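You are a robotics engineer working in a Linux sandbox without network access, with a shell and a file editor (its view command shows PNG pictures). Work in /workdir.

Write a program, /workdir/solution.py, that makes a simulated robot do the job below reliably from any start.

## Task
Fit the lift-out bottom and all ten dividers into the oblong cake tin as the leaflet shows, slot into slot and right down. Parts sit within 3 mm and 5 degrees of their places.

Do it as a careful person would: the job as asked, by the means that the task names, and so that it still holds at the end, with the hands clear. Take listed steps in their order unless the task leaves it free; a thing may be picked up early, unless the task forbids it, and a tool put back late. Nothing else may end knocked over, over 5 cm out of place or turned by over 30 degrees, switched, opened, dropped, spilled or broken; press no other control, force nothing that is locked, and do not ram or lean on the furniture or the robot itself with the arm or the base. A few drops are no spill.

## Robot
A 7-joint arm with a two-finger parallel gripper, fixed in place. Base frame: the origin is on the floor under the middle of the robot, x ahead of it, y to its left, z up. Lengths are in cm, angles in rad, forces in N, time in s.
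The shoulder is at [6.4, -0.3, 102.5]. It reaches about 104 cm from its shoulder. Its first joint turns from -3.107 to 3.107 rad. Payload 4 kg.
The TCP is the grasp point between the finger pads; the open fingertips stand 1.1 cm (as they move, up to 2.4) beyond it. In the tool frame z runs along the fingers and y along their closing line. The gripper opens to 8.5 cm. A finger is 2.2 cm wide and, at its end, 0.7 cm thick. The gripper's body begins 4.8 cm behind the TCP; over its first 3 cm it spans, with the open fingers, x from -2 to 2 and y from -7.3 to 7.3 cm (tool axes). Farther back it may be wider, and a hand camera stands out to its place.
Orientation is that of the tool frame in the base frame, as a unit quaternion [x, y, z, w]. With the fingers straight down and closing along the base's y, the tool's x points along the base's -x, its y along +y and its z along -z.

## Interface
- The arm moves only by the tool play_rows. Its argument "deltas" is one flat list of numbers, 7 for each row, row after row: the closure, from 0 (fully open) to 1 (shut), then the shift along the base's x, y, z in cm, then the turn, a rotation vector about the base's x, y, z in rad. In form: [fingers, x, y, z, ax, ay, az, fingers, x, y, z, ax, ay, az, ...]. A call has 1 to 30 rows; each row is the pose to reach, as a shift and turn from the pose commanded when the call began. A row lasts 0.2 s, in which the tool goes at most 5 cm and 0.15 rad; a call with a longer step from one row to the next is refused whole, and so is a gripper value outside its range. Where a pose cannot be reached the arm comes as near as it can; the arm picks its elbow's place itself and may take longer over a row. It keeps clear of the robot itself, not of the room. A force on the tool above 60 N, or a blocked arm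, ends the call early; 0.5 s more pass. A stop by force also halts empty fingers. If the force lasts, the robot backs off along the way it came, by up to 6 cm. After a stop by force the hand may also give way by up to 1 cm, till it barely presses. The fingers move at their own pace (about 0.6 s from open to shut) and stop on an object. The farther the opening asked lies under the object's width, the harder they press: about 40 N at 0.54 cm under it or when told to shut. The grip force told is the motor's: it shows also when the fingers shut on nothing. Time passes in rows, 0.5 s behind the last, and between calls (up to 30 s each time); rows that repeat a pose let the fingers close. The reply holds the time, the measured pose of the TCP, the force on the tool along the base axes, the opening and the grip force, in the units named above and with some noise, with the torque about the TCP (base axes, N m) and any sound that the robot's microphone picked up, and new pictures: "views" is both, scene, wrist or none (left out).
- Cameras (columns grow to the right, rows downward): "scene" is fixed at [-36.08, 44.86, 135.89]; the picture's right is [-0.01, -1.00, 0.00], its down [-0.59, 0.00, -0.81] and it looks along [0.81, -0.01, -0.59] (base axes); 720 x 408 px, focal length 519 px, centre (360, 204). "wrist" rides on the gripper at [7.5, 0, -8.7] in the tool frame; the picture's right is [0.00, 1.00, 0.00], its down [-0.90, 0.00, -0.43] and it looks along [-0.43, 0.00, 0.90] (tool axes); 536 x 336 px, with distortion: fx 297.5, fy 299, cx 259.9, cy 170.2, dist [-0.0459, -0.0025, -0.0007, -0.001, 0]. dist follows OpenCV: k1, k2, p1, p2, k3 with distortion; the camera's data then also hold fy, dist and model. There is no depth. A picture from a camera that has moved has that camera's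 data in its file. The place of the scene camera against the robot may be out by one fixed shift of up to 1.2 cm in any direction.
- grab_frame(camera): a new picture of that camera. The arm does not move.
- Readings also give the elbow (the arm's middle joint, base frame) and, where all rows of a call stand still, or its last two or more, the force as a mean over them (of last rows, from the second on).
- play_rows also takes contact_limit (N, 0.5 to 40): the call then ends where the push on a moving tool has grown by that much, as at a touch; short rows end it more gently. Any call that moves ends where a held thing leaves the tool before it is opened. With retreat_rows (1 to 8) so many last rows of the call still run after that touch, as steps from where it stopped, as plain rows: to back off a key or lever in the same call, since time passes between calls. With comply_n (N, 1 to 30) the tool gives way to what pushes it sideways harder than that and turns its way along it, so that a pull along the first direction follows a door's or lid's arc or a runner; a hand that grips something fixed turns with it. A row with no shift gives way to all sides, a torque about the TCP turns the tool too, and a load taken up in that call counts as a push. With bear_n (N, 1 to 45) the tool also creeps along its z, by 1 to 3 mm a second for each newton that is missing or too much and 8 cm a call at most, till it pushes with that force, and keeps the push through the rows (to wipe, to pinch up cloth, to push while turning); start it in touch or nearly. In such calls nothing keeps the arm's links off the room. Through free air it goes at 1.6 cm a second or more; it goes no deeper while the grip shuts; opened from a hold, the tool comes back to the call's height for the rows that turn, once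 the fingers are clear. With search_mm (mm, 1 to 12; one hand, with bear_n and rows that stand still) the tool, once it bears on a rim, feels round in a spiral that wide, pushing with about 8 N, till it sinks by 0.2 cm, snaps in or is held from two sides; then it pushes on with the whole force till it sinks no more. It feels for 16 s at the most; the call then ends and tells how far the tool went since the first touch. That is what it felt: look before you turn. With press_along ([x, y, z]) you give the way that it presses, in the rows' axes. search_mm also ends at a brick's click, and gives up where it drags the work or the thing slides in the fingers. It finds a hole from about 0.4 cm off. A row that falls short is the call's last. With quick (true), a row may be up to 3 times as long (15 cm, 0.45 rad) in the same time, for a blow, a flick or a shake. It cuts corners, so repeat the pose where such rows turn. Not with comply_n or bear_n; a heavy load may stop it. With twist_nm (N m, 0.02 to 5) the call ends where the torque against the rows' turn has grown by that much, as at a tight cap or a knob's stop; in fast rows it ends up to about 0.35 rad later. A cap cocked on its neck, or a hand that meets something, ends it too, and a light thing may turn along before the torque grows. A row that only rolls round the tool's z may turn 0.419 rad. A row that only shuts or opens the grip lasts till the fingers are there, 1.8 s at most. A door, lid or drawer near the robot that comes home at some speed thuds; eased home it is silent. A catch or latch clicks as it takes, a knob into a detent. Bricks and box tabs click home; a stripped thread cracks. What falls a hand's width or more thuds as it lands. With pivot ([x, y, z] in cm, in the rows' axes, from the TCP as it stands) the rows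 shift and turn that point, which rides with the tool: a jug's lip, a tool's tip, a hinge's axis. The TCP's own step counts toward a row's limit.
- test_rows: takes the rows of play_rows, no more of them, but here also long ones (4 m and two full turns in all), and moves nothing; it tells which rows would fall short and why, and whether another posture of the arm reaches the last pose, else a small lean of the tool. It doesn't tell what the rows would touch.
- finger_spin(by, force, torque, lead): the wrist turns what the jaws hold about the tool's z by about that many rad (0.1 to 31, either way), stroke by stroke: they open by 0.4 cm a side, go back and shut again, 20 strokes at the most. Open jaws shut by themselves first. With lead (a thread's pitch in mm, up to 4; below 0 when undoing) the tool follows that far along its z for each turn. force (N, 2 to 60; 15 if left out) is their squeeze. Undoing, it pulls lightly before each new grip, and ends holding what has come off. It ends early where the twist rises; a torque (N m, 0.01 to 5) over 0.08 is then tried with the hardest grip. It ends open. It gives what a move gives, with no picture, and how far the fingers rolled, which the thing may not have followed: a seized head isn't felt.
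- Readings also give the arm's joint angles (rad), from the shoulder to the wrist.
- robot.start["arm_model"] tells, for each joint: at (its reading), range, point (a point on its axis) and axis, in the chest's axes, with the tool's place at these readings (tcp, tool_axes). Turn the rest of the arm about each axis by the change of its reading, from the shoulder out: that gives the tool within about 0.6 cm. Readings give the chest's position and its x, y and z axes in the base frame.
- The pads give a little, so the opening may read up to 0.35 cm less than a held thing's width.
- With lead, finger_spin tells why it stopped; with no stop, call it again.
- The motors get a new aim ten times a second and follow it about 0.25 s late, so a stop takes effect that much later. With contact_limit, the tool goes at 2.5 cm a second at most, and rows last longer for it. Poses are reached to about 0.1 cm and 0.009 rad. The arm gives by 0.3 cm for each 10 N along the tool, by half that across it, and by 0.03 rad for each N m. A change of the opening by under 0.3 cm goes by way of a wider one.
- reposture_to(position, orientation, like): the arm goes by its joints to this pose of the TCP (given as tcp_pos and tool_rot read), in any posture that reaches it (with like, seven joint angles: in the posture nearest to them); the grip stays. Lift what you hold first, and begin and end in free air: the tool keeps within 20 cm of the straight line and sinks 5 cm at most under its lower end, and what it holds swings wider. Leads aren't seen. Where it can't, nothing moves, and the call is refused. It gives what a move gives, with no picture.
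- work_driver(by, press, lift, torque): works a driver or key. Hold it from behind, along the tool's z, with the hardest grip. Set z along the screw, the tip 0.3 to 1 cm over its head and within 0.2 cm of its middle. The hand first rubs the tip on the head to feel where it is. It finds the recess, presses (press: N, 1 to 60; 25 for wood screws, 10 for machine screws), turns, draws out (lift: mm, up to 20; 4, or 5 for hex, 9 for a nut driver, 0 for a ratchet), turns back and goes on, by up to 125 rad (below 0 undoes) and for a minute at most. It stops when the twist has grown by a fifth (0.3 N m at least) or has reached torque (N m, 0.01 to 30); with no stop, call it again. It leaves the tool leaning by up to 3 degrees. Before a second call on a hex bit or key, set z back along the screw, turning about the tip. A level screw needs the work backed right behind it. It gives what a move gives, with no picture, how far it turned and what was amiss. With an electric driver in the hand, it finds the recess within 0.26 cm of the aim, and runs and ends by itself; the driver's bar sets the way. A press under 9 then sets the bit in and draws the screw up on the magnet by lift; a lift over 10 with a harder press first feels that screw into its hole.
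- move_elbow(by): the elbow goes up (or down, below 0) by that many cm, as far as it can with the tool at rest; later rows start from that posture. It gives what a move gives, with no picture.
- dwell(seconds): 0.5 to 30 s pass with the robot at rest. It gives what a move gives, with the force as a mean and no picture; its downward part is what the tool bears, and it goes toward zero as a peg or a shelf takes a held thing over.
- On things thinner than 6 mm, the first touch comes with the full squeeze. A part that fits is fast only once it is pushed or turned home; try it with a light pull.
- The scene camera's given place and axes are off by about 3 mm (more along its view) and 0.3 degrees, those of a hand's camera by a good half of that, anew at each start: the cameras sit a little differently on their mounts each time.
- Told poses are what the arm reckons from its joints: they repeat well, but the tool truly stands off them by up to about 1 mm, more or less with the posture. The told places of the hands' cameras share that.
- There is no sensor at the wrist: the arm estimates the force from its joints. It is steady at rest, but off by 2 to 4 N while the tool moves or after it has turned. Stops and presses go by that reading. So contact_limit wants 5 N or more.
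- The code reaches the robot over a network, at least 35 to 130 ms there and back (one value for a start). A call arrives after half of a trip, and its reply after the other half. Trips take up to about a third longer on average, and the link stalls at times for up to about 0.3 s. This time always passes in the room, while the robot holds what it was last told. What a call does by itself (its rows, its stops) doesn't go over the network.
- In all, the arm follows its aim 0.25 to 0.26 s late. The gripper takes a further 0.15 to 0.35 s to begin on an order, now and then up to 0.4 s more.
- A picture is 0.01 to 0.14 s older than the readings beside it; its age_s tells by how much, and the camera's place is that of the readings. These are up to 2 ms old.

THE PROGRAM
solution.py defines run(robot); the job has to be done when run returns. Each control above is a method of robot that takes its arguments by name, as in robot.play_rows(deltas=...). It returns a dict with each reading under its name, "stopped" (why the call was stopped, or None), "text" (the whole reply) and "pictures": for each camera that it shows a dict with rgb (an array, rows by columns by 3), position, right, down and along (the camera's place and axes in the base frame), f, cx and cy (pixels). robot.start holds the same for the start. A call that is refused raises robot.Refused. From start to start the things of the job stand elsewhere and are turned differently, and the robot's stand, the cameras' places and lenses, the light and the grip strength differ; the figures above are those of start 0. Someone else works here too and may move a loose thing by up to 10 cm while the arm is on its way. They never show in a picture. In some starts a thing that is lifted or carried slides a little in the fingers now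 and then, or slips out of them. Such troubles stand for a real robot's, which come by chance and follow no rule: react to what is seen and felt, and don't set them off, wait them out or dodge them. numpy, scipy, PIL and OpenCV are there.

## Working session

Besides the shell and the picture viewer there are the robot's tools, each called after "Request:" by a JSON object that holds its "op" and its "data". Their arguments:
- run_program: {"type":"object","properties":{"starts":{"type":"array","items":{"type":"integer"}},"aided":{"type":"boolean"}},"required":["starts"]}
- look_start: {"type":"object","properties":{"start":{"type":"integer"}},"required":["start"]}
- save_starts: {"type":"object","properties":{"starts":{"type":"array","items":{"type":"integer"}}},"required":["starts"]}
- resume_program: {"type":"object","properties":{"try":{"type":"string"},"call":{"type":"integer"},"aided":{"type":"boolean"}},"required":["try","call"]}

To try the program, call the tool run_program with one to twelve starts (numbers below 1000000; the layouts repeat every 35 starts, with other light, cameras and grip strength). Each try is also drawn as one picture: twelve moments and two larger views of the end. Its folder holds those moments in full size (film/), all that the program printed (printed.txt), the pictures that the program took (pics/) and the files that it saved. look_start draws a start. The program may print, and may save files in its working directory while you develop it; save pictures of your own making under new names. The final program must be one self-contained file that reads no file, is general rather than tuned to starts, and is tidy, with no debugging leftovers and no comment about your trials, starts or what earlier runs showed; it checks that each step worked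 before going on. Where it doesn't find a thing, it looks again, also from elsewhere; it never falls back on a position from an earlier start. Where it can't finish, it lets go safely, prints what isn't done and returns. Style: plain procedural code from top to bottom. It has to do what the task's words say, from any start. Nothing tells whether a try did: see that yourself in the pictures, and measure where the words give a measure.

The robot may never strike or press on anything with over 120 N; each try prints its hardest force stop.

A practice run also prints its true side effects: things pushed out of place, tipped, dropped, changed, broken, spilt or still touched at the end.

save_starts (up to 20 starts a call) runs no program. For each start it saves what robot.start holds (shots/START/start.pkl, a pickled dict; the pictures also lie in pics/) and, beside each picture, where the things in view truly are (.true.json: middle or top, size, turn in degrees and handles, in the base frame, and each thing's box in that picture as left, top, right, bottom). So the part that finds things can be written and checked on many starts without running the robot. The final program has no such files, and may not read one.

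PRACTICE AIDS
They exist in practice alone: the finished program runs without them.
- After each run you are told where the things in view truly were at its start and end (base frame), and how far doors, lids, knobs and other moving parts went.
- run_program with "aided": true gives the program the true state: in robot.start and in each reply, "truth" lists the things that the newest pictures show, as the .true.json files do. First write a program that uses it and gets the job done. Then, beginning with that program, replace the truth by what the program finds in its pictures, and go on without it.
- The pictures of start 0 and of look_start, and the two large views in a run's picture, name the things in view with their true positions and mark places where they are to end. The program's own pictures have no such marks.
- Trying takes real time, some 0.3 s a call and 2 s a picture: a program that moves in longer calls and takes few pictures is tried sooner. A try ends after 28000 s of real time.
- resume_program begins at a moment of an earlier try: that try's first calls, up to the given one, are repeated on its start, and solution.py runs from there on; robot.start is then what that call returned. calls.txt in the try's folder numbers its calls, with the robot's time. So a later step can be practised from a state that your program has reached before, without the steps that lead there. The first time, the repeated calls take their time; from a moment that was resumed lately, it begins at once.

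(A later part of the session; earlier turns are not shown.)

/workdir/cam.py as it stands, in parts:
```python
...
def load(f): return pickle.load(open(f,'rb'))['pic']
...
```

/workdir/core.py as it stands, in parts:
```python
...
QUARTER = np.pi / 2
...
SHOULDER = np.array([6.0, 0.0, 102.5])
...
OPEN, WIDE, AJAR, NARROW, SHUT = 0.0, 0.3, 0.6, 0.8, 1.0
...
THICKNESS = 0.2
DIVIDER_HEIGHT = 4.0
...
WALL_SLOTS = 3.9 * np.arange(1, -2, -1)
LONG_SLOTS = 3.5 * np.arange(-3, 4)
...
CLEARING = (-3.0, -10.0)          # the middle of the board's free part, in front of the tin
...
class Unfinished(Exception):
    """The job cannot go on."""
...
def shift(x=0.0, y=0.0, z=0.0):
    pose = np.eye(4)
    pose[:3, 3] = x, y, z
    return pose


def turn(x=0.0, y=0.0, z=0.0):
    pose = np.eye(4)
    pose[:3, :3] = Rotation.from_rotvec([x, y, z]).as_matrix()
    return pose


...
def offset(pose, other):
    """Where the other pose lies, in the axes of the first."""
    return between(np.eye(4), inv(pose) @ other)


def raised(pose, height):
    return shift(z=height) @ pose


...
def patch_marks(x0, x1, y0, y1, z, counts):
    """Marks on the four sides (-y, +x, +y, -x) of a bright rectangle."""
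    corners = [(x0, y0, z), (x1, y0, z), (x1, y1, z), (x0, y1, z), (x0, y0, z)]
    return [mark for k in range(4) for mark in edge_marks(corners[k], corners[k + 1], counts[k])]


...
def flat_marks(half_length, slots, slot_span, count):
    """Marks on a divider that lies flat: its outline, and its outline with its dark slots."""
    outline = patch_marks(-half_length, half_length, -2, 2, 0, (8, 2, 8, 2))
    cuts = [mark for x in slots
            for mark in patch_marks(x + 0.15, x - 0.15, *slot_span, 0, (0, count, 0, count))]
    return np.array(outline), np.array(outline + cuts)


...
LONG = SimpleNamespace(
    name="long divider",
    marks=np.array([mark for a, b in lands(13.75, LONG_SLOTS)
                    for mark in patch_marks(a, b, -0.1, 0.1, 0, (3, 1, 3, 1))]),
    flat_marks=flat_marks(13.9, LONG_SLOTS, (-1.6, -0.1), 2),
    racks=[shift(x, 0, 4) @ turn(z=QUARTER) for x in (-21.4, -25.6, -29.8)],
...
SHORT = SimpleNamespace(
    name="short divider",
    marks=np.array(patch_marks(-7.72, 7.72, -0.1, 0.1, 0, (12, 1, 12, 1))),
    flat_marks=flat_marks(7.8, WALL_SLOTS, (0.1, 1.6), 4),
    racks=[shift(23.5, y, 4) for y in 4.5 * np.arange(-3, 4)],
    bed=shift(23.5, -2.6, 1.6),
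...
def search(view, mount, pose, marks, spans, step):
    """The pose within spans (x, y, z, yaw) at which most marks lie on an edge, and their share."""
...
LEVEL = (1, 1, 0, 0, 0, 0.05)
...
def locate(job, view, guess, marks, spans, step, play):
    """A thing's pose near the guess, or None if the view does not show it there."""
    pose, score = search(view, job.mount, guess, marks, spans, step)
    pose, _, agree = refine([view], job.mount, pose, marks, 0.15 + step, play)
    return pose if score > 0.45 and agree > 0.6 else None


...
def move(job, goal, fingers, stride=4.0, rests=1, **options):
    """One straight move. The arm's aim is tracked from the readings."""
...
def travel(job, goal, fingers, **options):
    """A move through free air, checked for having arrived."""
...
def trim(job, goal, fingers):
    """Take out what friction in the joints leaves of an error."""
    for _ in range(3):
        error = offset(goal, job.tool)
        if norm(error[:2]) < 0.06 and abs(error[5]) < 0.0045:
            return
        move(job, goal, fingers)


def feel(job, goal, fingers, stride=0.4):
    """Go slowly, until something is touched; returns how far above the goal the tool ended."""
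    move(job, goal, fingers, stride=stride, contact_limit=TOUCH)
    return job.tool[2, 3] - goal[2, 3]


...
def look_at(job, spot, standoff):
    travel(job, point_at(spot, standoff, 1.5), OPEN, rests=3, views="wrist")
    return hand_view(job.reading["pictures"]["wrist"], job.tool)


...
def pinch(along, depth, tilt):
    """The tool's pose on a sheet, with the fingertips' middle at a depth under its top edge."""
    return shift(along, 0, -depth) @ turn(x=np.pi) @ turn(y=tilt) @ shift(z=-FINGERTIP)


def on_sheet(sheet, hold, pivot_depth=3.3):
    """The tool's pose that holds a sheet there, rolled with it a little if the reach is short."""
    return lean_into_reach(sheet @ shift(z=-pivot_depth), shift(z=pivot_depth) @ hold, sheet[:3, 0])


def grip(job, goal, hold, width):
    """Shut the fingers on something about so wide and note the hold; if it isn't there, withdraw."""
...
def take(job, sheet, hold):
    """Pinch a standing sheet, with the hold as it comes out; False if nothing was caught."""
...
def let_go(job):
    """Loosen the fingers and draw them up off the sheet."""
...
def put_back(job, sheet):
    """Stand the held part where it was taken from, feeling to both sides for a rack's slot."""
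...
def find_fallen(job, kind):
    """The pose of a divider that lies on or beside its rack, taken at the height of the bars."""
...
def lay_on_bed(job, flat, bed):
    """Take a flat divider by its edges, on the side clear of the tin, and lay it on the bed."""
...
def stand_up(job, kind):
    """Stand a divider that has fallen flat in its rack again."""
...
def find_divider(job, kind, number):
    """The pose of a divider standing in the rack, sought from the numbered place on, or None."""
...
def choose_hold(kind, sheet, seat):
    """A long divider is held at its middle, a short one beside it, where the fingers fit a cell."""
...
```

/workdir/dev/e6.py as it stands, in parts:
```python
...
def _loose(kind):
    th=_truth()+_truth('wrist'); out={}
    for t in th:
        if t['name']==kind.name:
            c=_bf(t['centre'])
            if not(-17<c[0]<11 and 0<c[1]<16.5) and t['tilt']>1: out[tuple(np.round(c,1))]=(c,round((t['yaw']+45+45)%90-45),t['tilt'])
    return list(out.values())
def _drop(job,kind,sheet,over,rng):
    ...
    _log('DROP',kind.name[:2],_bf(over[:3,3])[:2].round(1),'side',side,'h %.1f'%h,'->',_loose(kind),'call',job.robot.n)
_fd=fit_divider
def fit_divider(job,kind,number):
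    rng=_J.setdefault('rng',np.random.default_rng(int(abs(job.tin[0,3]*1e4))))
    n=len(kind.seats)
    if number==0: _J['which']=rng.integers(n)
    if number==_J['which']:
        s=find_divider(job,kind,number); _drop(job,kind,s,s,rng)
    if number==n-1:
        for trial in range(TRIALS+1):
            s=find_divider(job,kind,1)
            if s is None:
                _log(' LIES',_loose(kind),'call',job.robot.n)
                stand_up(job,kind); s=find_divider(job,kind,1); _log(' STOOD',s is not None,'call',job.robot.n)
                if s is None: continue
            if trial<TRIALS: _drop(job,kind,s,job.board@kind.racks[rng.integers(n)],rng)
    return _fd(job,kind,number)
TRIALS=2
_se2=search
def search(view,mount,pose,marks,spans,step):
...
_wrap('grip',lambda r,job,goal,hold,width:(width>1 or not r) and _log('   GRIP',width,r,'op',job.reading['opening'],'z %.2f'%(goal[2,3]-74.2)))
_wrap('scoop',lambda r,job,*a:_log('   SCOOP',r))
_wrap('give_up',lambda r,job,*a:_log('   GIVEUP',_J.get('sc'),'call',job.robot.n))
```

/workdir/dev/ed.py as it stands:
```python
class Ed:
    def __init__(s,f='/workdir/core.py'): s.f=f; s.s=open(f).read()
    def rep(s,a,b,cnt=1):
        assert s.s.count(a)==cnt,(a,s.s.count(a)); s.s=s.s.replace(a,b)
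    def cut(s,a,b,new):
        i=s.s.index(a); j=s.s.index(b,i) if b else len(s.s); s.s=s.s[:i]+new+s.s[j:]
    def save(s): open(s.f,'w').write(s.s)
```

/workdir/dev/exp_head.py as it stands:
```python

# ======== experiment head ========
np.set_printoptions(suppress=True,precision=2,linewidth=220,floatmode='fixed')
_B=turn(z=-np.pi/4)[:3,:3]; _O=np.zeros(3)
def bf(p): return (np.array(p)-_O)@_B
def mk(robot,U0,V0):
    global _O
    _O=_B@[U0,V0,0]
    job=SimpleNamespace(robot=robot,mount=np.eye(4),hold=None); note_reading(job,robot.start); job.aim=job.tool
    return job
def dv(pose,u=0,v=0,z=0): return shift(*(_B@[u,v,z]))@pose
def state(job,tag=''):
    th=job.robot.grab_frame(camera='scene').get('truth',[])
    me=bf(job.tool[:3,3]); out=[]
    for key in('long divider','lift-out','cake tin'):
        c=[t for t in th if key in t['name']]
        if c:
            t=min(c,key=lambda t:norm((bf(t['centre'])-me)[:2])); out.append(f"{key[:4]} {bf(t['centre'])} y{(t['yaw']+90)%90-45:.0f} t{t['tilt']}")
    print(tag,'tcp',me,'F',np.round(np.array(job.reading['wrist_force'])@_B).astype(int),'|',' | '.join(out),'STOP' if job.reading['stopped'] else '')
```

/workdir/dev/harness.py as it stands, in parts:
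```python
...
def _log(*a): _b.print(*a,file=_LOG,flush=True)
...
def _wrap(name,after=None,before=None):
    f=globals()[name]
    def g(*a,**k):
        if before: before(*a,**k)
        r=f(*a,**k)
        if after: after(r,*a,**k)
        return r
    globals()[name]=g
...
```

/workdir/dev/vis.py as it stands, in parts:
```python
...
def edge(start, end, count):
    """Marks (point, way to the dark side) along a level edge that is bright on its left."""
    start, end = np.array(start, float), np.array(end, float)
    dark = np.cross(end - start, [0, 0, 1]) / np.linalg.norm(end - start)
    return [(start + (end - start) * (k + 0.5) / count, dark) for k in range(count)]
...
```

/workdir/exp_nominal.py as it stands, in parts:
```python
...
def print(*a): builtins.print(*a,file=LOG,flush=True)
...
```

```bash
cd /workdir && sed -n '/DROP lo \[-25.60  -0.20/,/lowered 0.00 call 105/p' runs/033_start12/log.txt | cut -c1-150; grep -B12 'GRIP 0.2 False' runs/033_start13/log.txt | head -14 | cut -c1-150;  grep -B9 'SCOOP True' runs/033_start13/log.txt | cut -c1-150
```

```text
DROP lo [-25.60  -0.20] side -1 h 3.0 -> [] call 58
    . 59 135.9 [-27.58  -0.19  92.16] e [-0.02  0.02 -0.05] [3 5 0] F [ 1 -1 -1] op 8.5 
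  locate 64 [-24.90  -0.53  78.21  -0.01] score 0.66 agree 0.79
    . 60 137.3 [-24.92  -0.53  84.60] e [-0.02  0.00 -0.01] [0 4 1] F [-2  0  0] op 1.68 
    . 61 140.6 [-24.92  -0.53  78.60] e [-0.02 -0.00 -0.01] [-2  1  1] F [1 0 0] op 1.68 
    . 62 143.0 [-24.91  -0.54  78.61] e [-0.01 -0.01  0.00] [0 4 1] F [1 0 0] op 0.21 
  take [-24.90  -0.53  78.21  -0.01] [-0.00  0.01 -0.00] call 62 ff 36.7
    . 63 144.2 [-24.85  -0.53  80.53] e [ 0.05  0.01 -0.07] [-1 -7 -1] F [ 1  0 -2] op 0.21 
    . 64 146.0 [-24.88  -0.48  86.68] e [0.02 0.05 0.08] [-2 -5 -1] F [ 0  1 -1] op 0.21 
    . 65 149.7 [-11.35   7.99  86.61] e [-0.05 -0.06  0.01] [-2  1  1] F [2 1 0] op 0.21 
  locate 12 [-11.38   7.93  86.22   0.33] score 0.73 agree 0.75
  locate 14 [-2.99  8.22 78.61  0.05] score 0.95 agree 1.00
  locate 24 [-2.94  8.14 80.31  0.27] score 0.87 agree 0.92
  sight tin [0.02 0.00] bottom [0.06 0.05] hold [0.03 0.05] b 0.05
    . 66 151.2 [-2.93  8.22 86.23] e [0.02 0.03 0.01] [ 1  2 -3] F [2 2 0] op 0.21 
    . 67 153.8 [-3.02  8.24 83.61] e [-0.07  0.05 -0.01] [ 1  2 -3] F [0 0 0] op 0.21 
    . 68 156.4 [-2.95  8.22 81.02] e [-0.01  0.03 -0.05] [ 1  2 -3] F [ 0  0 -2] op 0.21 
    . 69 157.7 [-3.00  8.21 80.81] e [0.02 0.02 0.04] [ 1 -5 -2] F [ 3 -1  0] op 0.21 
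    . 70 158.9 [-2.98  8.24 80.19] e [-0.02  0.05 -0.06] [ 2 -2  1] F [ 0  0 -2] op 0.21 
    . 71 160.8 [-2.91  8.26 79.19] e [0.00 0.07 0.24] [ 4 12  4] F [ 1 -1  4] op 0.21 
  lowered 0.09 call 71
    . 72 162.8 [-2.93  8.26 78.95] e [-0.03  0.07  0.00] [2 3 4] F [-1  1  1] op 1.19 
    . 73 164.3 [-2.93  8.22 82.48] e [-0.00 -0.01  0.02] [1 1 1] F [1 1 1] op 1.19 
    . 74 167.9 [-4.72  7.85 85.55] e [ 0.03 -0.01 -0.06] [1 2 0] F [-1  0  1] op 0.0 
    . 75 171.2 [-4.75  7.95 82.19] e [0.00 0.09 2.08] [1 2 0] F [-1 -1  2] op 0.0 stopped in row 13: the force on the tool changed b
    . 76 172.7 [-4.76  7.72 87.61] e [-0.01 -0.14  0.00] [-2  1  0] F [-1  0  0] op 0.0 
  press 1.08 call 76
    . 77 174.3 [-2.96  7.90 93.52] e [-0.02 -0.07 -0.05] [-1  3 -4] F [ 0  3 -2] op 8.5 
  locate 48 [-3.02  8.08 80.31  0.28] score 0.95 agree 0.94
    . 78 177.5 [-3.01  8.09 86.17] e [ 0.01  0.01 -0.02] [ 0 -4  1] F [0 0 2] op 1.68 
    . 79 180.8 [-3.06  8.14 80.15] e [-0.04  0.06 -0.04] [ 0 -4 -1] F [ 1  0 -1] op 1.68 
    . 80 181.8 [-3.06  8.14 80.18] e [-0.04  0.06 -0.01] [ 0 -4 -1] F [ 1  0 -1] op 1.68 
    . 81 182.8 [-2.95  8.11 80.20] e [0.07 0.03 0.01] [2 5 1] F [ 1  0 -2] op 1.68 
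    . 82 183.8 [-3.05  8.03 80.15] e [-0.02 -0.05 -0.04] [2 5 1] F [ 0  0 -2] op 1.68 
    . 83 185.7 [-3.04  8.06 80.17] e [-0.02 -0.02 -0.02] [ 2  5 -3] F [ 0  0 -2] op 0.21 
  take [-3.02  8.08 79.79  0.28] [0.03 0.04 0.01] call 83 ff 37.0
    . 84 186.9 [-3.07  8.07 82.16] e [-0.03 -0.01  0.01] [-4 -5  1] F [ 0  1 -2] op 0.21 
    . 85 188.7 [-2.99  8.03 88.02] e [ 0.06 -0.05 -0.13] [ 0 -1 -1] F [-1 -1 -3] op 0.21 
    . 86 190.5 [-11.44   8.09  86.58] e [-0.09  0.05  0.01] [ 3 -2  1] F [-1  1 -2] op 0.21 
  locate 12 [-11.58   8.02  86.22   0.33] score 0.88 agree 1.00
  locate 14 [-3.01  8.22 78.61  0.05] score 1.00 agree 1.00
  locate 24 [-2.95  8.06 80.31  0.28] score 0.85 agree 0.96
  sight tin [0.01 0.00] bottom [ 0.07 -0.02] hold [0.16 0.07] b 0.06
    . 87 192.0 [-2.82  8.16 86.28] e [0.03 0.03 0.08] [-2 -2 -2] F [ 1  1 -1] op 0.21 
    . 88 194.6 [-2.84  8.15 83.64] e [0.01 0.02 0.04] [-2 -2 -2] F [-1 -1 -2] op 0.21 
    . 89 197.3 [-2.82  8.17 81.06] e [0.03 0.04 0.01] [-2 -2 -2] F [0 0 0] op 0.21 
    . 90 198.5 [-2.90  8.16 80.74] e [ 0.02  0.03 -0.00] [ 2 -3 -2] F [ 0  0 -2] op 0.21 
    . 91 199.7 [-2.91  8.16 80.21] e [-0.04  0.03 -0.01] [ 2  0 -2] F [1 1 0] op 0.21 
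    . 92 201.3 [-2.89  8.17 80.15] e [-0.08  0.04  1.23] [ 2  0 -2] F [0 0 0] op 0.21 stopped in row 5: the force on the tool changed by
  lowered 1.08 call 92
    . 93 203.8 [-2.70  8.09 87.58] e [ 0.11 -0.04  0.01] [ 2  0 -2] F [-2  0  0] op 0.21 
    . 94 205.8 [ -2.91 -10.03  87.55] e [-0.04 -0.02 -0.02] [2 0 1] F [-1  0 -1] op 0.21 
    . 95 207.3 [-2.87 -9.98 82.06] e [-0.01  0.03 -0.01] [-6 -1  1] F [-2  1  0] op 0.21 
    . 96 210.9 [ -2.88 -10.09  78.70] e [-0.02 -0.09  1.63] [-1 -8  1] F [1 0 1] op 0.21 stopped in row 15: the force on the tool changed b
    . 97 213.1 [-2.90 -9.97 87.65] e [-0.03  0.04 -0.05] [-2 11  3] F [ 2  0 -1] op 0.21 
  LEVELLED dz 0.13 call 97
    . 98 215.9 [-11.15   8.09  86.68] e [ 0.03 -0.03 -0.02] [1 4 3] F [ 2  0 -2] op 0.21 
  locate 12 [-11.45   8.01  86.19   0.44] score 0.86 agree 1.00
  locate 14 [-3.01  8.22 78.61  0.05] score 1.00 agree 1.00
  locate 24 [-2.96  8.06 80.31  0.28] score 0.93 agree 0.96
  sight tin [ 0.01 -0.00] bottom [ 0.06 -0.02] hold [ 0.16 -0.00] b 0.04
    . 99 217.7 [-2.65  8.21 86.35] e [0.06 0.08 0.02] [-1 -6 -5] F [ 2  0 -2] op 0.21 
    . 100 218.7 [-2.74  8.13 86.30] e [-0.02 -0.01 -0.03] [0 3 3] F [ 1  1 -2] op 0.21 
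    . 101 221.4 [-2.77  8.14 83.70] e [-0.06  0.00 -0.03] [0 3 3] F [ 0 -2 -1] op 0.21 
    . 102 224.0 [-2.74  8.15 81.20] e [-0.03  0.02  0.02] [0 3 3] F [ 1  2 -1] op 0.21 
    . 103 225.2 [-2.76  8.14 80.89] e [0.02 0.00 0.02] [4 2 1] F [ 0 -1  0] op 0.21 
    . 104 226.4 [-2.76  8.18 80.39] e [-0.05  0.05  0.04] [ 0 -1  3] F [ 0  0 -2] op 0.21 
    . 105 228.2 [-2.73  8.19 79.20] e [-0.06  0.06  0.15] [ 3 -6  3] F [-1 -2  2] op 0.21 
  lowered 0.00 call 105
    . 159 313.3 [-27.20  -5.63  76.53] e [-0.01 -0.01 -0.05] [ 1 -9 -7] F [0 0 0] op 4.96 
    . 160 314.7 [-27.21  -5.62  79.63] e [-0.01  0.00 -0.02] [ 0 -4 -3] F [ 1  0 -1] op 4.96 
    . 161 317.1 [-21.09   3.92  97.09] e [-0.01 -0.03  0.04] [-1 -1  2] F [ 0  0 -1] op 8.52 
    . 162 319.1 [-26.93   1.70  93.86] e [-0.00 -0.02 -0.02] [6 7 0] F [ 0  1 -1] op 8.52 
   FALLEN [-27.23  -2.99] -0 [1.0, 0.95, 0.38] true [(array([-27.22,  -3.14,  75.70]), 0, 90)] call 164
    . 165 321.4 [-24.62  -3.00  83.79] e [0.05 0.01 0.03] [1 1 2] F [0 0 0] op 3.44 
    . 166 326.4 [-24.71  -3.02  77.72] e [-0.04 -0.01 -0.04] [-2  3  3] F [-1  0 -1] op 3.44 
    . 167 328.2 [-26.12  -2.99  77.77] e [-0.04  0.01  0.01] [-2  0  2] F [1 1 0] op 3.44 
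    . 168 330.6 [-26.57  -2.94  79.89] e [0.01 0.06 0.03] [1 1 2] F [-1 -1 -1] op 3.44 
    . 169 332.9 [-26.56  -2.95  79.88] e [0.02 0.05 0.02] [1 1 2] F [-1 -1 -1] op 0.0 
    . 170 334.5 [-26.67  -2.96  79.77] e [-0.10  0.04 -0.09] [1 1 2] F [ 0 -1 -1] op 3.48 
    . 171 336.7 [-26.55  -2.95  85.92] e [0.02 0.04 0.06] [1 1 2] F [0 0 0] op 3.48 
   GRIP 0.2 False op 3.48 z 5.66
--
    . 102 216.8 [-27.16  -5.57  79.69] e [0.02 0.07 0.02] [0 0 0] F [ 1 -2 -3] op 4.96 
    . 103 219.2 [-21.10   3.98  97.03] e [-0.02  0.04 -0.02] [-1 -1 -4] F [-2 -3 -2] op 8.52 
    . 104 220.9 [-26.93   1.64  93.85] e [ 0.00 -0.08 -0.03] [ 0  3 -5] F [ 0 -3  0] op 8.52 
   FALLEN [-27.11  -2.99] 0 [1.0, 0.95, 0.37] true [(array([-27.22,  -3.14,  75.70]), 0, 90)] call 106
    . 107 223.2 [-24.54  -2.99  83.81] e [ 0.01 -0.01  0.05] [ 2 -5 -1] F [ 0 -2 -1] op 3.44 
    . 108 228.4 [-24.56  -2.95  77.76] e [-0.01  0.04 -0.00] [-2  3  1] F [ 0 -1 -2] op 3.44 
    . 109 230.2 [-26.00  -2.95  77.71] e [-0.04  0.04 -0.05] [-2  3  1] F [-1  0  0] op 3.44 
    . 110 232.7 [-26.51  -3.01  79.84] e [-0.05 -0.02 -0.02] [-2  3  1] F [-1 -1 -1] op 3.44 
    . 111 234.9 [-26.56  -3.02  79.88] e [-0.10 -0.03  0.02] [-2 10  2] F [-4  0  1] op 0.2 
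   SCOOP True
```

```bash
cd /workdir
cat > dev/e7.py <<'EOF'

def run(robot):
    job=mk(robot,7,66.5)
    job.board=shift(*_O)@shift(z=74.2)@turn(z=-np.pi/4)
    bed=job.board@shift(-27.2,-4,1.6)@turn(z=QUARTER)
    def tr():
        for cam in ('scene','wrist'):
            th=[t for t in robot.grab_frame(camera=cam).get('truth',[]) if 'long divider' in t['name'] and bf(t['centre'])[0]<-15]
            if th: return th[0]
    def flat_true():
        t=tr(); c=np.array(t['centre']); return shift(c[0],c[1],75.8)@turn(z=np.radians((t['yaw']+45)%180-45))
    def s():
        t=tr(); return '(%.1f %.1f %d F%.0f)'%(bf(t['centre'])[0],t['centre'][2]-74.2,90-t['tilt'],norm(job.reading['wrist_force']))+('STOP' if job.reading['stopped'] else '')
    for lean,dz,dy in [(0.6,0,0),(0.6,-.15,0),(0.75,0,0),(0.75,.2,0),(0.75,.2,-.3),(0.75,0,.4),(0.85,0,0),(0.85,.2,0),(0.85,.3,-.3),(0.85,.1,.4)]:
        lay_on_bed(job,flat_true(),bed)
        flat=flat_true()@shift(0,dy,dz)
        c,n=np.cos(lean),np.sin(lean)
        h=-1.6+0.15+0.7*n+1.7*n; a=-2+(1.4-0.15-0.7*n)*n/c+1.7*c
        fin=(2.3-2.8*n,-0.2+2.8*c)
        tool=lambda ahead,height: flat@shift(0,ahead,height)@turn(x=lean)@pinch(0,0,0)
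        travel(job,tool(a-1.2,6),AJAR); out=[]
        for st in ((a-1.2,h),(a+0.25,h),((a+.25+fin[0])/2+.1,(h+fin[1])/2),(fin[0]+.3,fin[1])):
            feel(job,tool(*st),AJAR,stride=0.3); out.append(s())
        move(job,job.aim,SHUT,rests=5)
        print(lean,dz,dy,'h %.2f a %.2f'%(h,a),*out[1:],s(),'op',job.reading['opening'],'first',out[0][-8:])
        move(job,job.aim,AJAR,rests=4); move(job,tool(a-1.2,h+0.3),AJAR,stride=0.4); travel(job,tool(a-1.2,6),AJAR)
        travel(job,on_sheet(raised(bed,9),pinch(0,1.6,0)),AJAR)
EOF
cat core.py dev/exp_head.py dev/e7.py > solution.py; python3 -m py_compile solution.py
```

```text
(no output)
```

Request:
{"op": "resume_program", "data": {"try": "033_start13", "call": 164, "aided": true}}

```text
start 13: the program ran to its end; ended at 693 s after 252 calls; force stops 0; side effects: none; picture: runs/034_start13/film.png
truly, at the start (base frame, cm): lift-out bottom middle [42.8, 37.1, 77.1], turned -45.0 degrees; long divider middle [30.9, 63.1, 76.2], turned 45.0 degrees; long divider middle [33.9, 60.2, 76.2], turned 45.0 degrees; long divider middle [36.8, 57.2, 76.2], turned 45.0 degrees; short divider middle [59.0, 15.9, 76.2], turned -45.0 degrees; short divider middle [62.2, 19.1, 76.2], turned -45.0 degrees; short divider middle [65.4, 22.3, 76.2], turned -45.0 degrees; short divider middle [68.6, 25.5, 76.2], turned -45.0 degrees; short divider middle [71.8, 28.6, 76.2], turned -45.0 degrees; short divider middle [75.0, 31.8, 76.2], turned -45.0 degrees; short divider middle [78.1, 35.0, 76.2], turned -45.0 degrees
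truly, at the end (base frame, cm): lift-out bottom middle [55.8, 50.1, 77.4], turned -45.0 degrees; long divider middle [55.8, 50.2, 76.7], turned 135.0 degrees; long divider middle [25.0, 62.0, 75.0], turned 44.0 degrees; long divider middle [58.6, 53.0, 76.7], turned 135.0 degrees; short divider middle [59.0, 15.9, 76.2], turned -45.0 degrees; short divider middle [62.2, 19.1, 76.2], turned -45.0 degrees; short divider middle [65.4, 22.3, 76.2], turned -45.0 degrees; short divider middle [68.6, 25.5, 76.2], turned -45.0 degrees; short divider middle [71.8, 28.6, 76.2], turned -45.0 degrees; short divider middle [75.0, 31.8, 76.2], turned -45.0 degrees; green t-shirt middle [18.7, 71.0, 76.0], its own corners (two of the hem, then the upper outer ends) [[17.0, 75.7, 73.6], [18.2, 69.6, 76.1], [18.7, 83.6, 73.6], [10.6, 67.3, 73.5]], the middle of its top edge [31.2, 72.2, 73.7], 20% lying open; wash tray middle [27.1, 81.0, 75.5], turned -47.0 degrees; oblong cake tin middle [55.7, 50.1, 76.4], turned -45.0 degrees; divider board middle [52.0, 42.1, 74.3], turned -45.0 degrees; orange t-shirt middle [36.6, 88.9, 76.0], its own corners (two of the hem, then the upper outer ends) [[38.2, 84.2, 73.6], [37.1, 90.3, 76.1], [36.4, 76.3, 73.6], [44.6, 92.5, 73.5]], the middle of its top edge [24.0, 87.8, 73.7], 20% lying open; leaflet middle [70.5, 69.5, 86.3], turned -42.0 degrees
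0.6 0 0 h -0.09 a -0.01 (-27.6 1.5 0 F1) (-28.2 1.9 12 F3) (-29.0 2.1 25 F3) (-29.0 1.5 0 F2) op 0.0 first .5 0 F1)
0.6 -0.15 0 h -0.09 a -0.01 (-31.3 1.5 1 F3) (-33.0 0.2 41 F1) (-33.0 0.2 41 F2) (-33.0 0.2 41 F1) op 0.0 first .5 0 F5)
0.75 0 0 h 0.19 a -0.04 (-32.9 0.8 90 F3)STOP (-32.9 0.8 90 F2) (-32.9 0.8 90 F1) (-33.4 0.8 76 F2) op 0.0 first  F3)STOP
0.75 0.2 0 h 0.19 a -0.04 (-33.3 0.8 90 F6) (-33.3 0.8 90 F1) (-33.3 0.8 90 F1) (-33.3 0.8 90 F1) op 0.0 first  F3)STOP
0.75 0.2 -0.3 h 0.19 a -0.04 (-33.2 0.8 90 F3) (-33.2 0.8 90 F2) (-33.2 0.8 90 F1) (-33.2 0.8 90 F1) op 0.0 first 8 90 F1)
0.75 0 0.4 h 0.19 a -0.04 (-33.2 0.8 90 F3) (-33.2 0.8 90 F1) (-33.2 0.8 90 F1) (-33.6 0.8 90 F2) op 0.56 first  F2)STOP
0.85 0 0 h 0.35 a -0.05 (-33.0 0.8 90 F5) (-33.0 0.8 90 F2) (-33.0 0.8 90 F1) (-33.5 0.8 76 F1) op 0.0 first 8 90 F3)
0.85 0.2 0 h 0.35 a -0.05 (-33.4 0.8 90 F5) (-33.4 0.8 90 F2) (-33.4 0.8 90 F2) (-33.8 0.8 78 F2) op 0.0 first 8 90 F3)
0.85 0.3 -0.3 h 0.35 a -0.05 (-32.5 0.4 53 F2) (-32.5 0.4 53 F2) (-32.5 0.5 54 F1) (-32.4 0.4 53 F1) op 0.0 first 4 53 F1)
0.85 0.1 0.4 h 0.35 a -0.05 (-32.6 0.8 90 F6) (-32.6 0.8 90 F2) (-32.6 0.8 90 F2) (-33.2 0.8 75 F2) op 0.0 first 8 90 F3)
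```

```bash
cd /workdir && python3 - <<'EOF'
s=open('dev/e7.py').read()
s=s.replace("shift(-27.2,-4,1.6)","shift(-26.9,-3.7,1.6)")
s=s.replace("[(0.6,0,0),(0.6,-.15,0),(0.75,0,0),(0.75,.2,0),(0.75,.2,-.3),(0.75,0,.4),(0.85,0,0),(0.85,.2,0),(0.85,.3,-.3),(0.85,.1,.4)]","[(0.82,0.1,0),(0.82,0,0),(0.82,.3,0),(0.82,.2,-.3),(0.82,0.1,.3),(0.92,0.1,0),(0.92,.3,0),(0.72,.1,0),(0.72,.3,0)]")
s=s.replace("        flat=flat_true()@shift(0,dy,dz)\n","        print('  laid',s(),job.reading['opening'])\n        if bf(tr()['centre'])[0]<-30: return\n        flat=flat_true()@shift(0,dy,dz)\n")
s=s.replace("        travel(job,on_sheet(raised(bed,9),pinch(0,1.6,0)),AJAR)\n","        travel(job,on_sheet(raised(bed,9),pinch(0,1.6,0)),AJAR); print('  left',s(),tr()['yaw'],tr()['tilt'])\n")
# lay the held sheet down again instead of dropping it
s=s.replace("        move(job,job.aim,AJAR,rests=4); move(job,tool(a-1.2,h+0.3),AJAR,stride=0.4); travel(job,tool(a-1.2,6),AJAR)\n",
"        if job.reading['opening']>.1: move(job,raised(job.aim,0.5),SHUT); move(job,tool(fin[0]-3,fin[1]),SHUT,stride=0.5)\n        move(job,job.aim,AJAR,rests=4); move(job,tool(a-5,h+0.8),AJAR,stride=0.4); travel(job,tool(a-5,7),AJAR)\n".replace('a-5','a-4.2'))
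open('dev/e7.py','w').write(s)
EOF
cat core.py dev/exp_head.py dev/e7.py > solution.py; python3 -m py_compile solution.py
```

```text
(no output)
```

Request:
{"op": "resume_program", "data": {"try": "033_start13", "call": 164, "aided": true}}

```text
start 13: the program crashed; ended at 378 s after 40 calls; force stops 0; side effects: none; picture: runs/035_start13/film.png
truly, at the start (base frame, cm): lift-out bottom middle [42.8, 37.1, 77.1], turned -45.0 degrees; long divider middle [30.9, 63.1, 76.2], turned 45.0 degrees; long divider middle [33.9, 60.2, 76.2], turned 45.0 degrees; long divider middle [36.8, 57.2, 76.2], turned 45.0 degrees; short divider middle [59.0, 15.9, 76.2], turned -45.0 degrees; short divider middle [62.2, 19.1, 76.2], turned -45.0 degrees; short divider middle [65.4, 22.3, 76.2], turned -45.0 degrees; short divider middle [68.6, 25.5, 76.2], turned -45.0 degrees; short divider middle [71.8, 28.6, 76.2], turned -45.0 degrees; short divider middle [75.0, 31.8, 76.2], turned -45.0 degrees; short divider middle [78.1, 35.0, 76.2], turned -45.0 degrees
truly, at the end (base frame, cm): lift-out bottom middle [55.8, 50.1, 77.4], turned -45.0 degrees; long divider middle [55.8, 50.2, 76.7], turned 135.0 degrees; long divider middle [31.2, 56.1, 75.7], turned 45.0 degrees; long divider middle [58.6, 53.0, 76.7], turned 135.0 degrees; short divider middle [59.0, 15.9, 76.2], turned -45.0 degrees; short divider middle [62.2, 19.1, 76.2], turned -45.0 degrees; short divider middle [65.4, 22.3, 76.2], turned -45.0 degrees; short divider middle [68.6, 25.5, 76.2], turned -45.0 degrees; green t-shirt middle [17.4, 72.5, 76.0], its own corners (two of the hem, then the upper outer ends) [[15.7, 77.2, 73.6], [16.9, 71.1, 76.1], [17.4, 85.1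, 73.6], [9.4, 68.8, 73.5]], the middle of its top edge [30.0, 73.8, 73.7], 20% lying open; oblong cake tin middle [55.7, 50.1, 76.4], turned -45.0 degrees; divider board middle [52.0, 42.1, 74.3], turned -45.0 degrees; wash tray middle [26.3, 81.5, 75.5], turned -45.0 degrees; orange t-shirt middle [35.2, 90.4, 76.0], its own corners (two of the hem, then the upper outer ends) [[36.9, 85.7, 73.6], [35.7, 91.8, 76.1], [35.2, 77.8, 73.6], [43.2, 94.1, 73.5]], the middle of its top edge [22.7, 89.2, 73.7], 20% lying open; leaflet middle [70.5, 69.5, 86.3], turned -42.0 degrees
  laid (-26.9 1.5 0 F1) 4.96
0.82 0.1 0 h 0.30 a -0.05 (-27.3 1.5 0 F1) (-27.6 1.7 7 F2) (-28.1 1.9 16 F2) (-28.4 2.6 42 F3) op 0.2 first .5 0 F1)
  left (-24.6 1.5 0 F2) 45.0 90
A part has slipped out of the fingers.
Traceback (most recent call last):
  File "solution.py", line 895, in run
    lay_on_bed(job,flat_true(),bed)
    ~~~~~~~~~~^^^^^^^^^^^^^^^^^^^^^
  File "solution.py", line 653, in lay_on_bed
    travel(job, on_sheet(raised(flat, 8), hold), SHUT, stride=1.0)
    ~~~~~~^^^^^^^^^^^^^^^^^^^^^^^^^^^^^^^^^^^^^^^^^^^^^^^^^^^^^^^^
  File "solution.py", line 348, in travel
    move(job, goal, fingers, **options)
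    ~~~~^^^^^^^^^^^^^^^^^^^^^^^^^^^^^^^
  File "solution.py", line 342, in move
    raise Slipped
<run_path>.Slipped
```

```bash
cd /workdir && python3 - <<'EOF'
s=open('dev/e7.py').read()
s=s.replace("        lay_on_bed(job,flat_true(),bed)\n","        for _ in range(3):\n            try: lay_on_bed(job,flat_true(),bed); break\n            except Slipped: move(job,raised(job.aim,3),WIDE); print('  slipped',s())\n")
s=s.replace("for lean,dz,dy in [(0.82,0.1,0),(0.82,0,0),(0.82,.3,0),(0.82,.2,-.3),(0.82,0.1,.3),(0.92,0.1,0),(0.92,.3,0),(0.72,.1,0),(0.72,.3,0)]","for lean,dz,push in [(0.82,0.1,1.0),(0.82,0,1.0),(0.82,.3,1.0),(0.82,.1,1.4),(0.82,0.1,.6),(0.95,0.1,.6),(0.95,.3,1.0),(0.95,.1,1.0),(0.72,.1,1.0)]")
s=s.replace("shift(0,dy,dz)","shift(0,0,dz)").replace("print(lean,dz,dy,","print(lean,dz,push,")
s=s.replace("((a+.25+fin[0])/2+.1,(h+fin[1])/2),(fin[0]+.3,fin[1])","((a+.25+fin[0]+push)/2,(h+fin[1])/2),(fin[0]+push,fin[1])")
s=s.replace("'first',out[0][-8:])","'first',out[0][-8:],'depth %.2f'%(2.4-(inv(job.tool)@np.r_[tr()['centre'],1])[2]+2))")
open('dev/e7.py','w').write(s)
EOF
cat core.py dev/exp_head.py dev/e7.py > solution.py; python3 -m py_compile solution.py
```

```text
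(no output)
```

Request:
{"op": "resume_program", "data": {"try": "033_start13", "call": 164, "aided": true}}

```text
start 13: the program ran to its end; ended at 777 s after 331 calls; force stops 0; side effects: none; picture: runs/036_start13/film.png
truly, at the start (base frame, cm): lift-out bottom middle [42.8, 37.1, 77.1], turned -45.0 degrees; long divider middle [30.9, 63.1, 76.2], turned 45.0 degrees; long divider middle [33.9, 60.2, 76.2], turned 45.0 degrees; long divider middle [36.8, 57.2, 76.2], turned 45.0 degrees; short divider middle [59.0, 15.9, 76.2], turned -45.0 degrees; short divider middle [62.2, 19.1, 76.2], turned -45.0 degrees; short divider middle [65.4, 22.3, 76.2], turned -45.0 degrees; short divider middle [68.6, 25.5, 76.2], turned -45.0 degrees; short divider middle [71.8, 28.6, 76.2], turned -45.0 degrees; short divider middle [75.0, 31.8, 76.2], turned -45.0 degrees; short divider middle [78.1, 35.0, 76.2], turned -45.0 degrees
truly, at the end (base frame, cm): lift-out bottom middle [55.8, 50.1, 77.4], turned -45.0 degrees; long divider middle [55.8, 50.2, 76.7], turned 135.0 degrees; long divider middle [32.0, 56.8, 75.7], turned 45.0 degrees; long divider middle [58.6, 53.0, 76.7], turned 135.0 degrees; short divider middle [59.0, 15.9, 76.2], turned -45.0 degrees; short divider middle [62.2, 19.1, 76.2], turned -45.0 degrees; short divider middle [65.4, 22.3, 76.2], turned -45.0 degrees; short divider middle [68.6, 25.5, 76.2], turned -45.0 degrees; short divider middle [71.8, 28.6, 76.2], turned -45.0 degrees; short divider middle [74.9, 31.8, 76.2], turned -45.0 degrees; green t-shirt middle [17.4, 72.5, 76.0], its own corners (two of the hem, then the upper outer ends) [[15.7, 77.2, 73.6], [16.9, 71.1, 76.1], [17.4, 85.1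, 73.6], [9.4, 68.8, 73.5]], the middle of its top edge [30.0, 73.8, 73.7], 20% lying open; wash tray middle [26.3, 81.5, 75.5], turned -45.0 degrees; oblong cake tin middle [55.7, 50.1, 76.4], turned -45.0 degrees; divider board middle [52.0, 42.1, 74.3], turned -45.0 degrees; orange t-shirt middle [35.2, 90.4, 76.0], its own corners (two of the hem, then the upper outer ends) [[36.9, 85.7, 73.6], [35.7, 91.8, 76.1], [35.2, 77.8, 73.6], [43.2, 94.1, 73.5]], the middle of its top edge [22.7, 89.2, 73.7], 20% lying open; leaflet middle [70.5, 69.5, 86.3], turned -42.0 degrees
A part has slipped out of the fingers.
  slipped (-27.2 1.5 0 F2)
  laid (-26.9 1.5 0 F2) 4.96
0.82 0.1 1.0 h 0.30 a -0.05 (-27.4 1.5 0 F2) (-28.0 1.8 9 F2) (-28.1 2.2 24 F2) (-28.7 2.9 43 F3) op 0.2 first .5 0 F3) depth 1.36
  left (-24.0 1.5 0 F1) 45.0 90
  laid (-26.9 1.5 0 F1) 4.96
0.82 0 1.0 h 0.30 a -0.05 (-27.2 1.5 0 F2) (-28.0 1.7 7 F1) (-28.1 2.2 23 F2) (-28.6 2.8 43 F1) op 0.2 first .5 0 F1) depth 1.37
  left (-24.1 1.5 0 F1) 45.0 90
  laid (-26.9 1.5 0 F3) 4.96
0.82 0.3 1.0 h 0.30 a -0.05 (-27.4 1.5 0 F2) (-28.0 1.8 12 F2) (-28.1 2.2 26 F1) (-28.8 3.0 43 F2) op 0.2 first .5 0 F1) depth 1.05
  left (-24.3 1.5 0 F2) 45.0 90
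  laid (-26.9 1.5 0 F1) 4.96
0.82 0.1 1.4 h 0.30 a -0.05 (-27.4 1.5 0 F2) (-28.0 1.8 12 F3) (-28.2 2.3 28 F1) (-29.0 3.0 43 F2) op 0.2 first .5 0 F4) depth 1.43
  left (-24.0 1.5 0 F2) 45.0 90
  laid (-27.0 1.5 0 F1) 4.96
0.82 0.1 0.6 h 0.30 a -0.05 (-27.4 1.5 0 F1) (-28.0 1.7 7 F2) (-28.1 2.1 21 F1) (-28.5 2.7 44 F3) op 0.2 first .5 0 F2) depth 0.97
  left (-24.5 1.5 0 F3) 46.0 90
  laid (-26.9 1.5 0 F3) 4.96
0.95 0.1 0.6 h 0.50 a -0.06 (-27.3 1.5 0 F5) (-27.7 1.7 5 F2) (-28.0 1.8 11 F2) (-28.3 2.5 36 F2) op 0.2 first .5 0 F5) depth 1.05
  left (-24.4 1.5 0 F1) 45.0 90
A part has slipped out of the fingers.
  slipped (-24.4 1.5 0 F2)
  laid (-26.9 1.5 0 F3) 4.96
0.95 0.3 1.0 h 0.50 a -0.06 (-27.5 1.5 0 F1) (-28.0 1.7 9 F1) (-28.1 2.0 19 F1) (-28.6 2.9 36 F1) op 0.2 first .5 0 F1) depth 1.26
  left (-24.5 1.5 0 F2) 47.0 90
  laid (-27.0 1.5 0 F1) 4.96
0.95 0.1 1.0 h 0.50 a -0.06 (-27.4 1.5 0 F2) (-27.9 1.7 6 F0) (-28.1 2.0 16 F1) (-28.5 2.8 36 F1) op 0.2 first .5 0 F4) depth 1.43
  left (-24.7 1.5 0 F2) 45.0 90
  laid (-26.9 1.5 0 F1) 4.96
0.72 0.1 1.0 h 0.13 a -0.03 (-27.4 1.5 0 F2) (-28.1 1.9 13 F2) (-28.2 2.4 31 F0) (-28.6 2.8 51 F4) op 0.2 first .5 0 F2) depth 1.21
  left (-24.5 1.5 0 F2) 45.0 90
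```

```bash
cd /workdir; python3 - <<'EOF'
import pickle,glob,numpy as np
from PIL import Image
fs=[]
for s in (0,12,22): 
    f=sorted(glob.glob(f'runs/033_start{s}/flat_*.pkl'),key=lambda x:int(x.split('_')[-1][:-4])); fs+=f[-2:]
print(fs)
im=Image.new('RGB',(536*2,336*3))
for i,f in enumerate(fs):
    im.paste(Image.fromarray(pickle.load(open(f,'rb'))[0]['rgb']),(536*(i%2),336*(i//2)))
im.save('dev/m.png')
EOF
```

```text
['runs/033_start0/flat_87.pkl', 'runs/033_start0/flat_88.pkl', 'runs/033_start12/flat_148.pkl', 'runs/033_start12/flat_149.pkl', 'runs/033_start22/flat_177.pkl', 'runs/033_start22/flat_178.pkl']
```

View /workdir/dev/m.png

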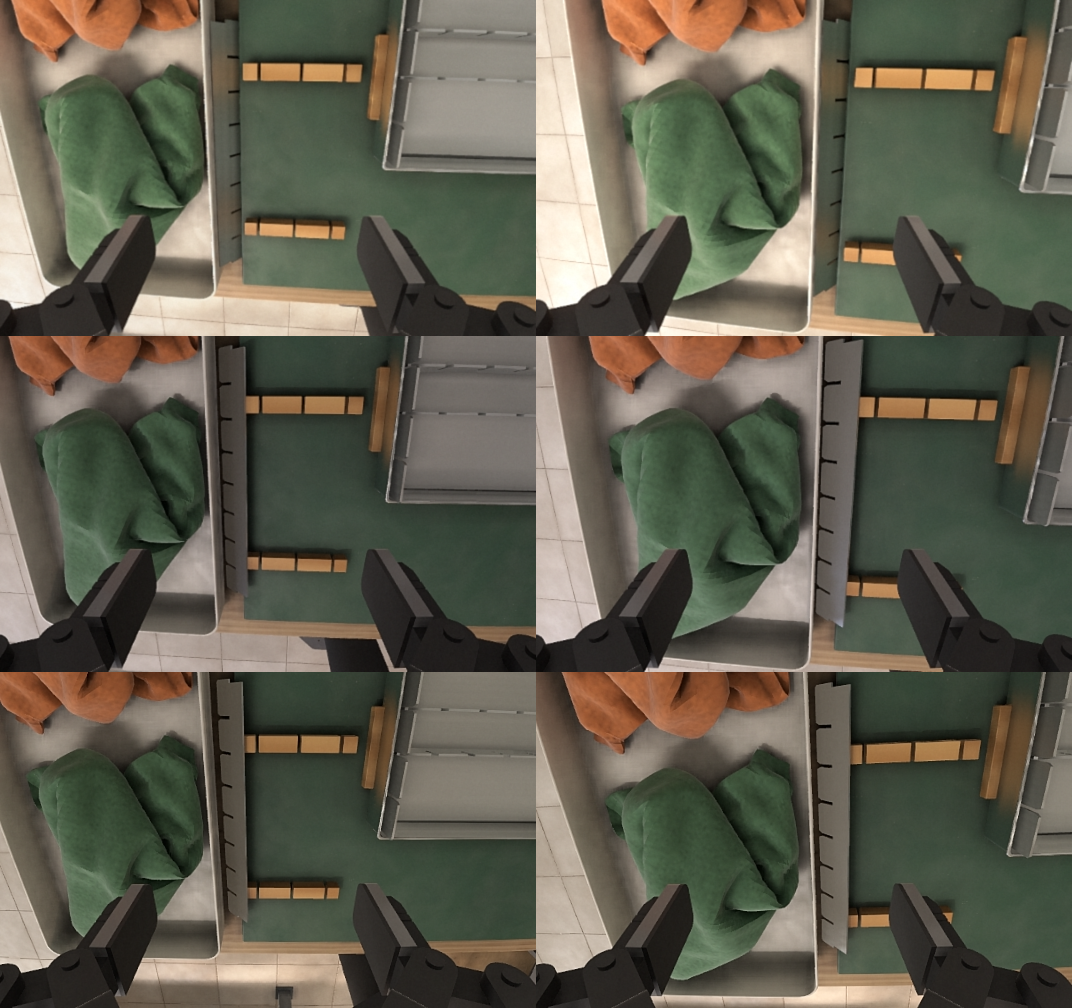

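```bash
cd /workdir && cat > dev/edit11.py <<'EOF'
import sys; sys.path.insert(0,'/workdir/dev')
from ed import Ed
e=Ed()
e.rep("bed=shift(-27.2, -3, 1.6) @ turn(z=QUARTER),","bed=shift(-26.9, -3.7, 1.6) @ turn(z=QUARTER),")
e.rep("bed=shift(23.5, -2.6, 1.6),","bed=shift(23.5, -2.9, 1.6),")
e.rep("# The bed is where a fallen one is laid on the rack's bars to be scooped up.","# A fallen one is laid on the bed: on the rack's bars, with its foot just before a slot.")
e.rep("0, (8, 2, 8, 2))","0, (8, 3, 8, 3))")
e.rep('''"""Shut the fingers on something about so wide and note the hold; if it isn't there, withdraw."""''','''"""Shut the fingers on something about so wide and note the hold, or withdraw without it."""''')
e.rep('''def lean_into_reach(''','''def bearing(tool):
    return np.arctan2(*(tool[:3, 3] - SHOULDER)[[1, 0]])


def twist(tool):
    """How far the hand camera is turned away from the arm's outward direction."""
    return (np.arctan2(tool[1, 0], tool[0, 0]) - bearing(tool) + np.pi) % (2 * np.pi) - np.pi


def lean_into_reach(''')
e.rep('''    bearing = np.arctan2(*(goal[:3, 3] - SHOULDER)[[1, 0]])
    wrist = (np.arctan2(goal[1, 0], goal[0, 0]) - bearing + np.pi) % (2 * np.pi) - np.pi
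''','')
e.rep("like=[bearing, 0.5, 0.0, 1.0, 0.0, 1.5, wrist]","like=[bearing(goal), 0.5, 0.0, 1.0, 0.0, 1.5, twist(goal)]")
e.cut('def find_fallen(job, kind):','# ---------------------------------------------------------------- the dividers','''def find_fallen(job, kind):
    """The pose of a divider that lies on its rack or the board, taken at the height of the bars."""
    spots = kind.racks[::2] + [shift(*CLEARING, 4) @ turn(z=yaw) for yaw in (QUARTER, 0)]
    for spot in spots:
        guess = job.board @ spot @ shift(z=-3.1)
        view = look_at(job, guess @ shift(5), 22)
        rough, score = search(view, job.mount, guess, kind.outline, (6, 7, 0.8, 0.8), 0.4)
        if score < 0.6:
            continue
        view = look_at(job, rough @ shift(5), 18)
        fits = [search(view, job.mount, rough @ turn(z=yaw), np.r_[kind.outline, kind.cuts],
                       (1.6, 0.6, 0.8, 0.05), 0.12) for yaw in (0, np.pi)]
        flat, score = max(fits, key=lambda fit: fit[1])
        if score > 0.5:
            return raised(flat, offset(flat, job.board @ kind.bed)[2])
    raise Unfinished(f"no {kind.name} was found on the board")


def lay_on_bed(job, flat, bed):
    """Take a flat divider by its edges, on the side clear of the tin, and lay it on the bed."""
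    hold = min((turn(z=yaw) @ pinch(0, 1.6, 0) for yaw in (0, np.pi)),
               key=lambda hold: max(abs(twist(flat @ hold)), abs(twist(bed @ hold))))
    hold = shift(-2.7 * np.cos(offset(bed, flat)[5])) @ hold
    swing = twist(bed @ hold) - twist(flat @ hold)
    halfway = on_sheet(raised(flat, 9) @ turn(z=swing / 2), hold)
    travel(job, halfway, WIDE)
    travel(job, on_sheet(raised(flat, 5), hold), WIDE)
    feel(job, on_sheet(raised(flat, -3), hold), WIDE)
    taken = grip(job, raised(job.aim, 0.3), hold, DIVIDER_HEIGHT)
    travel(job, on_sheet(raised(flat, 8), hold), SHUT, stride=1.0)
    travel(job, halfway, SHUT, stride=1.5)
    if taken:
        travel(job, on_sheet(raised(bed, 7), hold), SHUT, stride=1.5)
        feel(job, on_sheet(bed, hold), SHUT)
        let_go(job)


def scoop(job, bed):
    """Slip a slanted finger under the divider on the bed, tip it up on its foot and pinch it."""
    def tool(ahead, height):
        return bed @ shift(0, ahead, height) @ turn(x=0.82) @ pinch(0, 0, 0)

    travel(job, tool(-1.25, 7), AJAR)
    for stage in ((-1.25, 0.42), (0.2, 0.42), (1.45, 1.85)):
        if feel(job, tool(*stage), AJAR, stride=0.3) > 0.4:
            travel(job, tool(-1.25, 7), AJAR, stride=1.0)
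            return False
    return grip(job, job.aim, pinch(0, 1.2, 0), THICKNESS)


def take_fallen(job, kind):
    """Get a divider that has fallen flat into the fingers, by its top edge."""
    bed = job.board @ kind.bed
    for _ in range(6):
        flat = find_fallen(job, kind)
        x, y, *_, yaw = offset(bed, flat)
        if max(abs(x) / 2, abs(y), 8 * abs(yaw)) > 0.5:
            lay_on_bed(job, flat, bed)
        elif scoop(job, bed):
            return
    raise Unfinished(f"a fallen {kind.name} could not be picked up")


''')
e.cut('def flat_marks(half_length','RIM_MARKS = np.array(patch_marks(-14.5','''def cut_marks(slots, start, end, count):
    """Marks on the sides of the dark slots of a divider that lies flat."""
    return np.array([mark for x in slots
                     for mark in patch_marks(x + 0.15, x - 0.15, start, end, 0, (0, count) * 2)])


''')
e.rep("    flat_marks=flat_marks(13.9, LONG_SLOTS, (-1.6, -0.1), 2),\n","    outline=np.array(patch_marks(-13.9, 13.9, -2, 2, 0, (8, 3, 8, 3))),\n    cuts=cut_marks(LONG_SLOTS, -1.6, -0.1, 2),\n")
e.rep("    flat_marks=flat_marks(7.8, WALL_SLOTS, (0.1, 1.6), 4),\n","    outline=np.array(patch_marks(-7.8, 7.8, -2, 2, 0, (8, 3, 8, 3))),\n    cuts=cut_marks(WALL_SLOTS, 0.1, 1.6, 4),\n")
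e.cut('def find_divider(job, kind, number):','def choose_hold(','''def find_divider(job, kind, number):
    """A standing divider's pose and its rack slot, sought from the numbered slot on; or Nones."""
    for rack in kind.racks[number:] + kind.racks[:number]:
        slot = job.board @ rack
        for aside in (2.0, -2.0):
            view = look_at(job, slot @ shift(y=aside), 14)
            rough, _ = search(view, job.mount, slot, kind.marks, (0, 1.2, 0, 0.03), 0.1)
            sheet = locate(job, view, rough, kind.marks, (3.0, 0.2, 0, 0.01), 0.1, LEVEL)
            if sheet is not None:
                return sheet, slot
    return None, None


''')
e.rep('''def sight_long(job, slots):''','''def ready_divider(job, kind, number):
    """The pose of a divider in the rack. One that lies, or stands on the bars, gets a slot first."""
    for attempt in range(4):
        sheet, slot = find_divider(job, kind, number)
        if sheet is not None and (attempt > 0 or abs(offset(slot, sheet)[1]) < 0.35):
            return sheet
        print(f"A {kind.name} is out of its rack slot and is put into one.")
        with contextlib.suppress(Slipped):
            if sheet is None:
                take_fallen(job, kind)
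                number, slot = 1, job.board @ kind.racks[1]
            elif not take(job, sheet, choose_hold(kind, sheet, sheet)):
                continue
            travel(job, raised(job.aim, 5), SHUT, stride=1.0)
            put_back(job, slot)
    raise Unfinished(f"a {kind.name} could not be stood in its rack")


def sight_long(job, slots):''')
e.rep('''            sheet = home = find_divider(job, kind, number)
        if sheet is None:
            print(f"No {kind.name} stands in the rack; looking for a fallen one.")
            stand_up(job, kind)
            continue
''','''            sheet = home = ready_divider(job, kind, number)
''')
e.save()
EOF
python3 dev/edit11.py; awk 'length>100{print FILENAME": "FNR": "length}' core.py
python3 - <<'EOF'
s=open('/workdir/dev/e6.py').read()
i=s.index('_fd=fit_divider'); j=s.index('_se2=search')
s=s[:i]+'''_fd=fit_divider
def fit_divider(job,kind,number):
    rng=_J.setdefault('rng',np.random.default_rng(int(abs(job.tin[0,3]*1e4))))
    n=len(kind.seats)
    if number==0: _J['which']=rng.integers(n-1)
    if number==_J['which'] and (number>0 or kind is LONG):
        s=ready_divider(job,kind,number); _drop(job,kind,s,s,rng)
    if number==n-1:
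        for trial in range(TRIALS[kind is SHORT]):
            s=ready_divider(job,kind,number if trial==0 else 1); _log(' READY call',job.robot.n)
            over=job.board@kind.racks[rng.integers(0,2) if kind is LONG else rng.integers(1,6)]
            if trial==1 and rng.random()<.6: over=job.board@shift(*CLEARING,2.7)@kind.seats[0]; over[:3,3]=(job.board@shift(*CLEARING,2.7))[:3,3]
            _drop(job,kind,s,over,rng)
    return _fd(job,kind,number)
TRIALS=(2,3)
'''+s[j:]
s=s.replace("_wrap('scoop',","_wrap('take_fallen',None,lambda job,kind:_log(' LIES',_loose(kind),'call',job.robot.n))\n_wrap('scoop',")
s=s.replace("if t['name']==kind.name:","if t['name']==kind.name:").replace("and t['tilt']>1:","and (t['tilt']>1 or abs(t['centre'][2]-76.2)>.15):")
open('/workdir/dev/e6.py','w').write(s)
EOF
cat core.py dev/harness.py dev/e6.py > solution.py; python3 -m py_compile solution.py
```

```text
core.py: 724: 101
```

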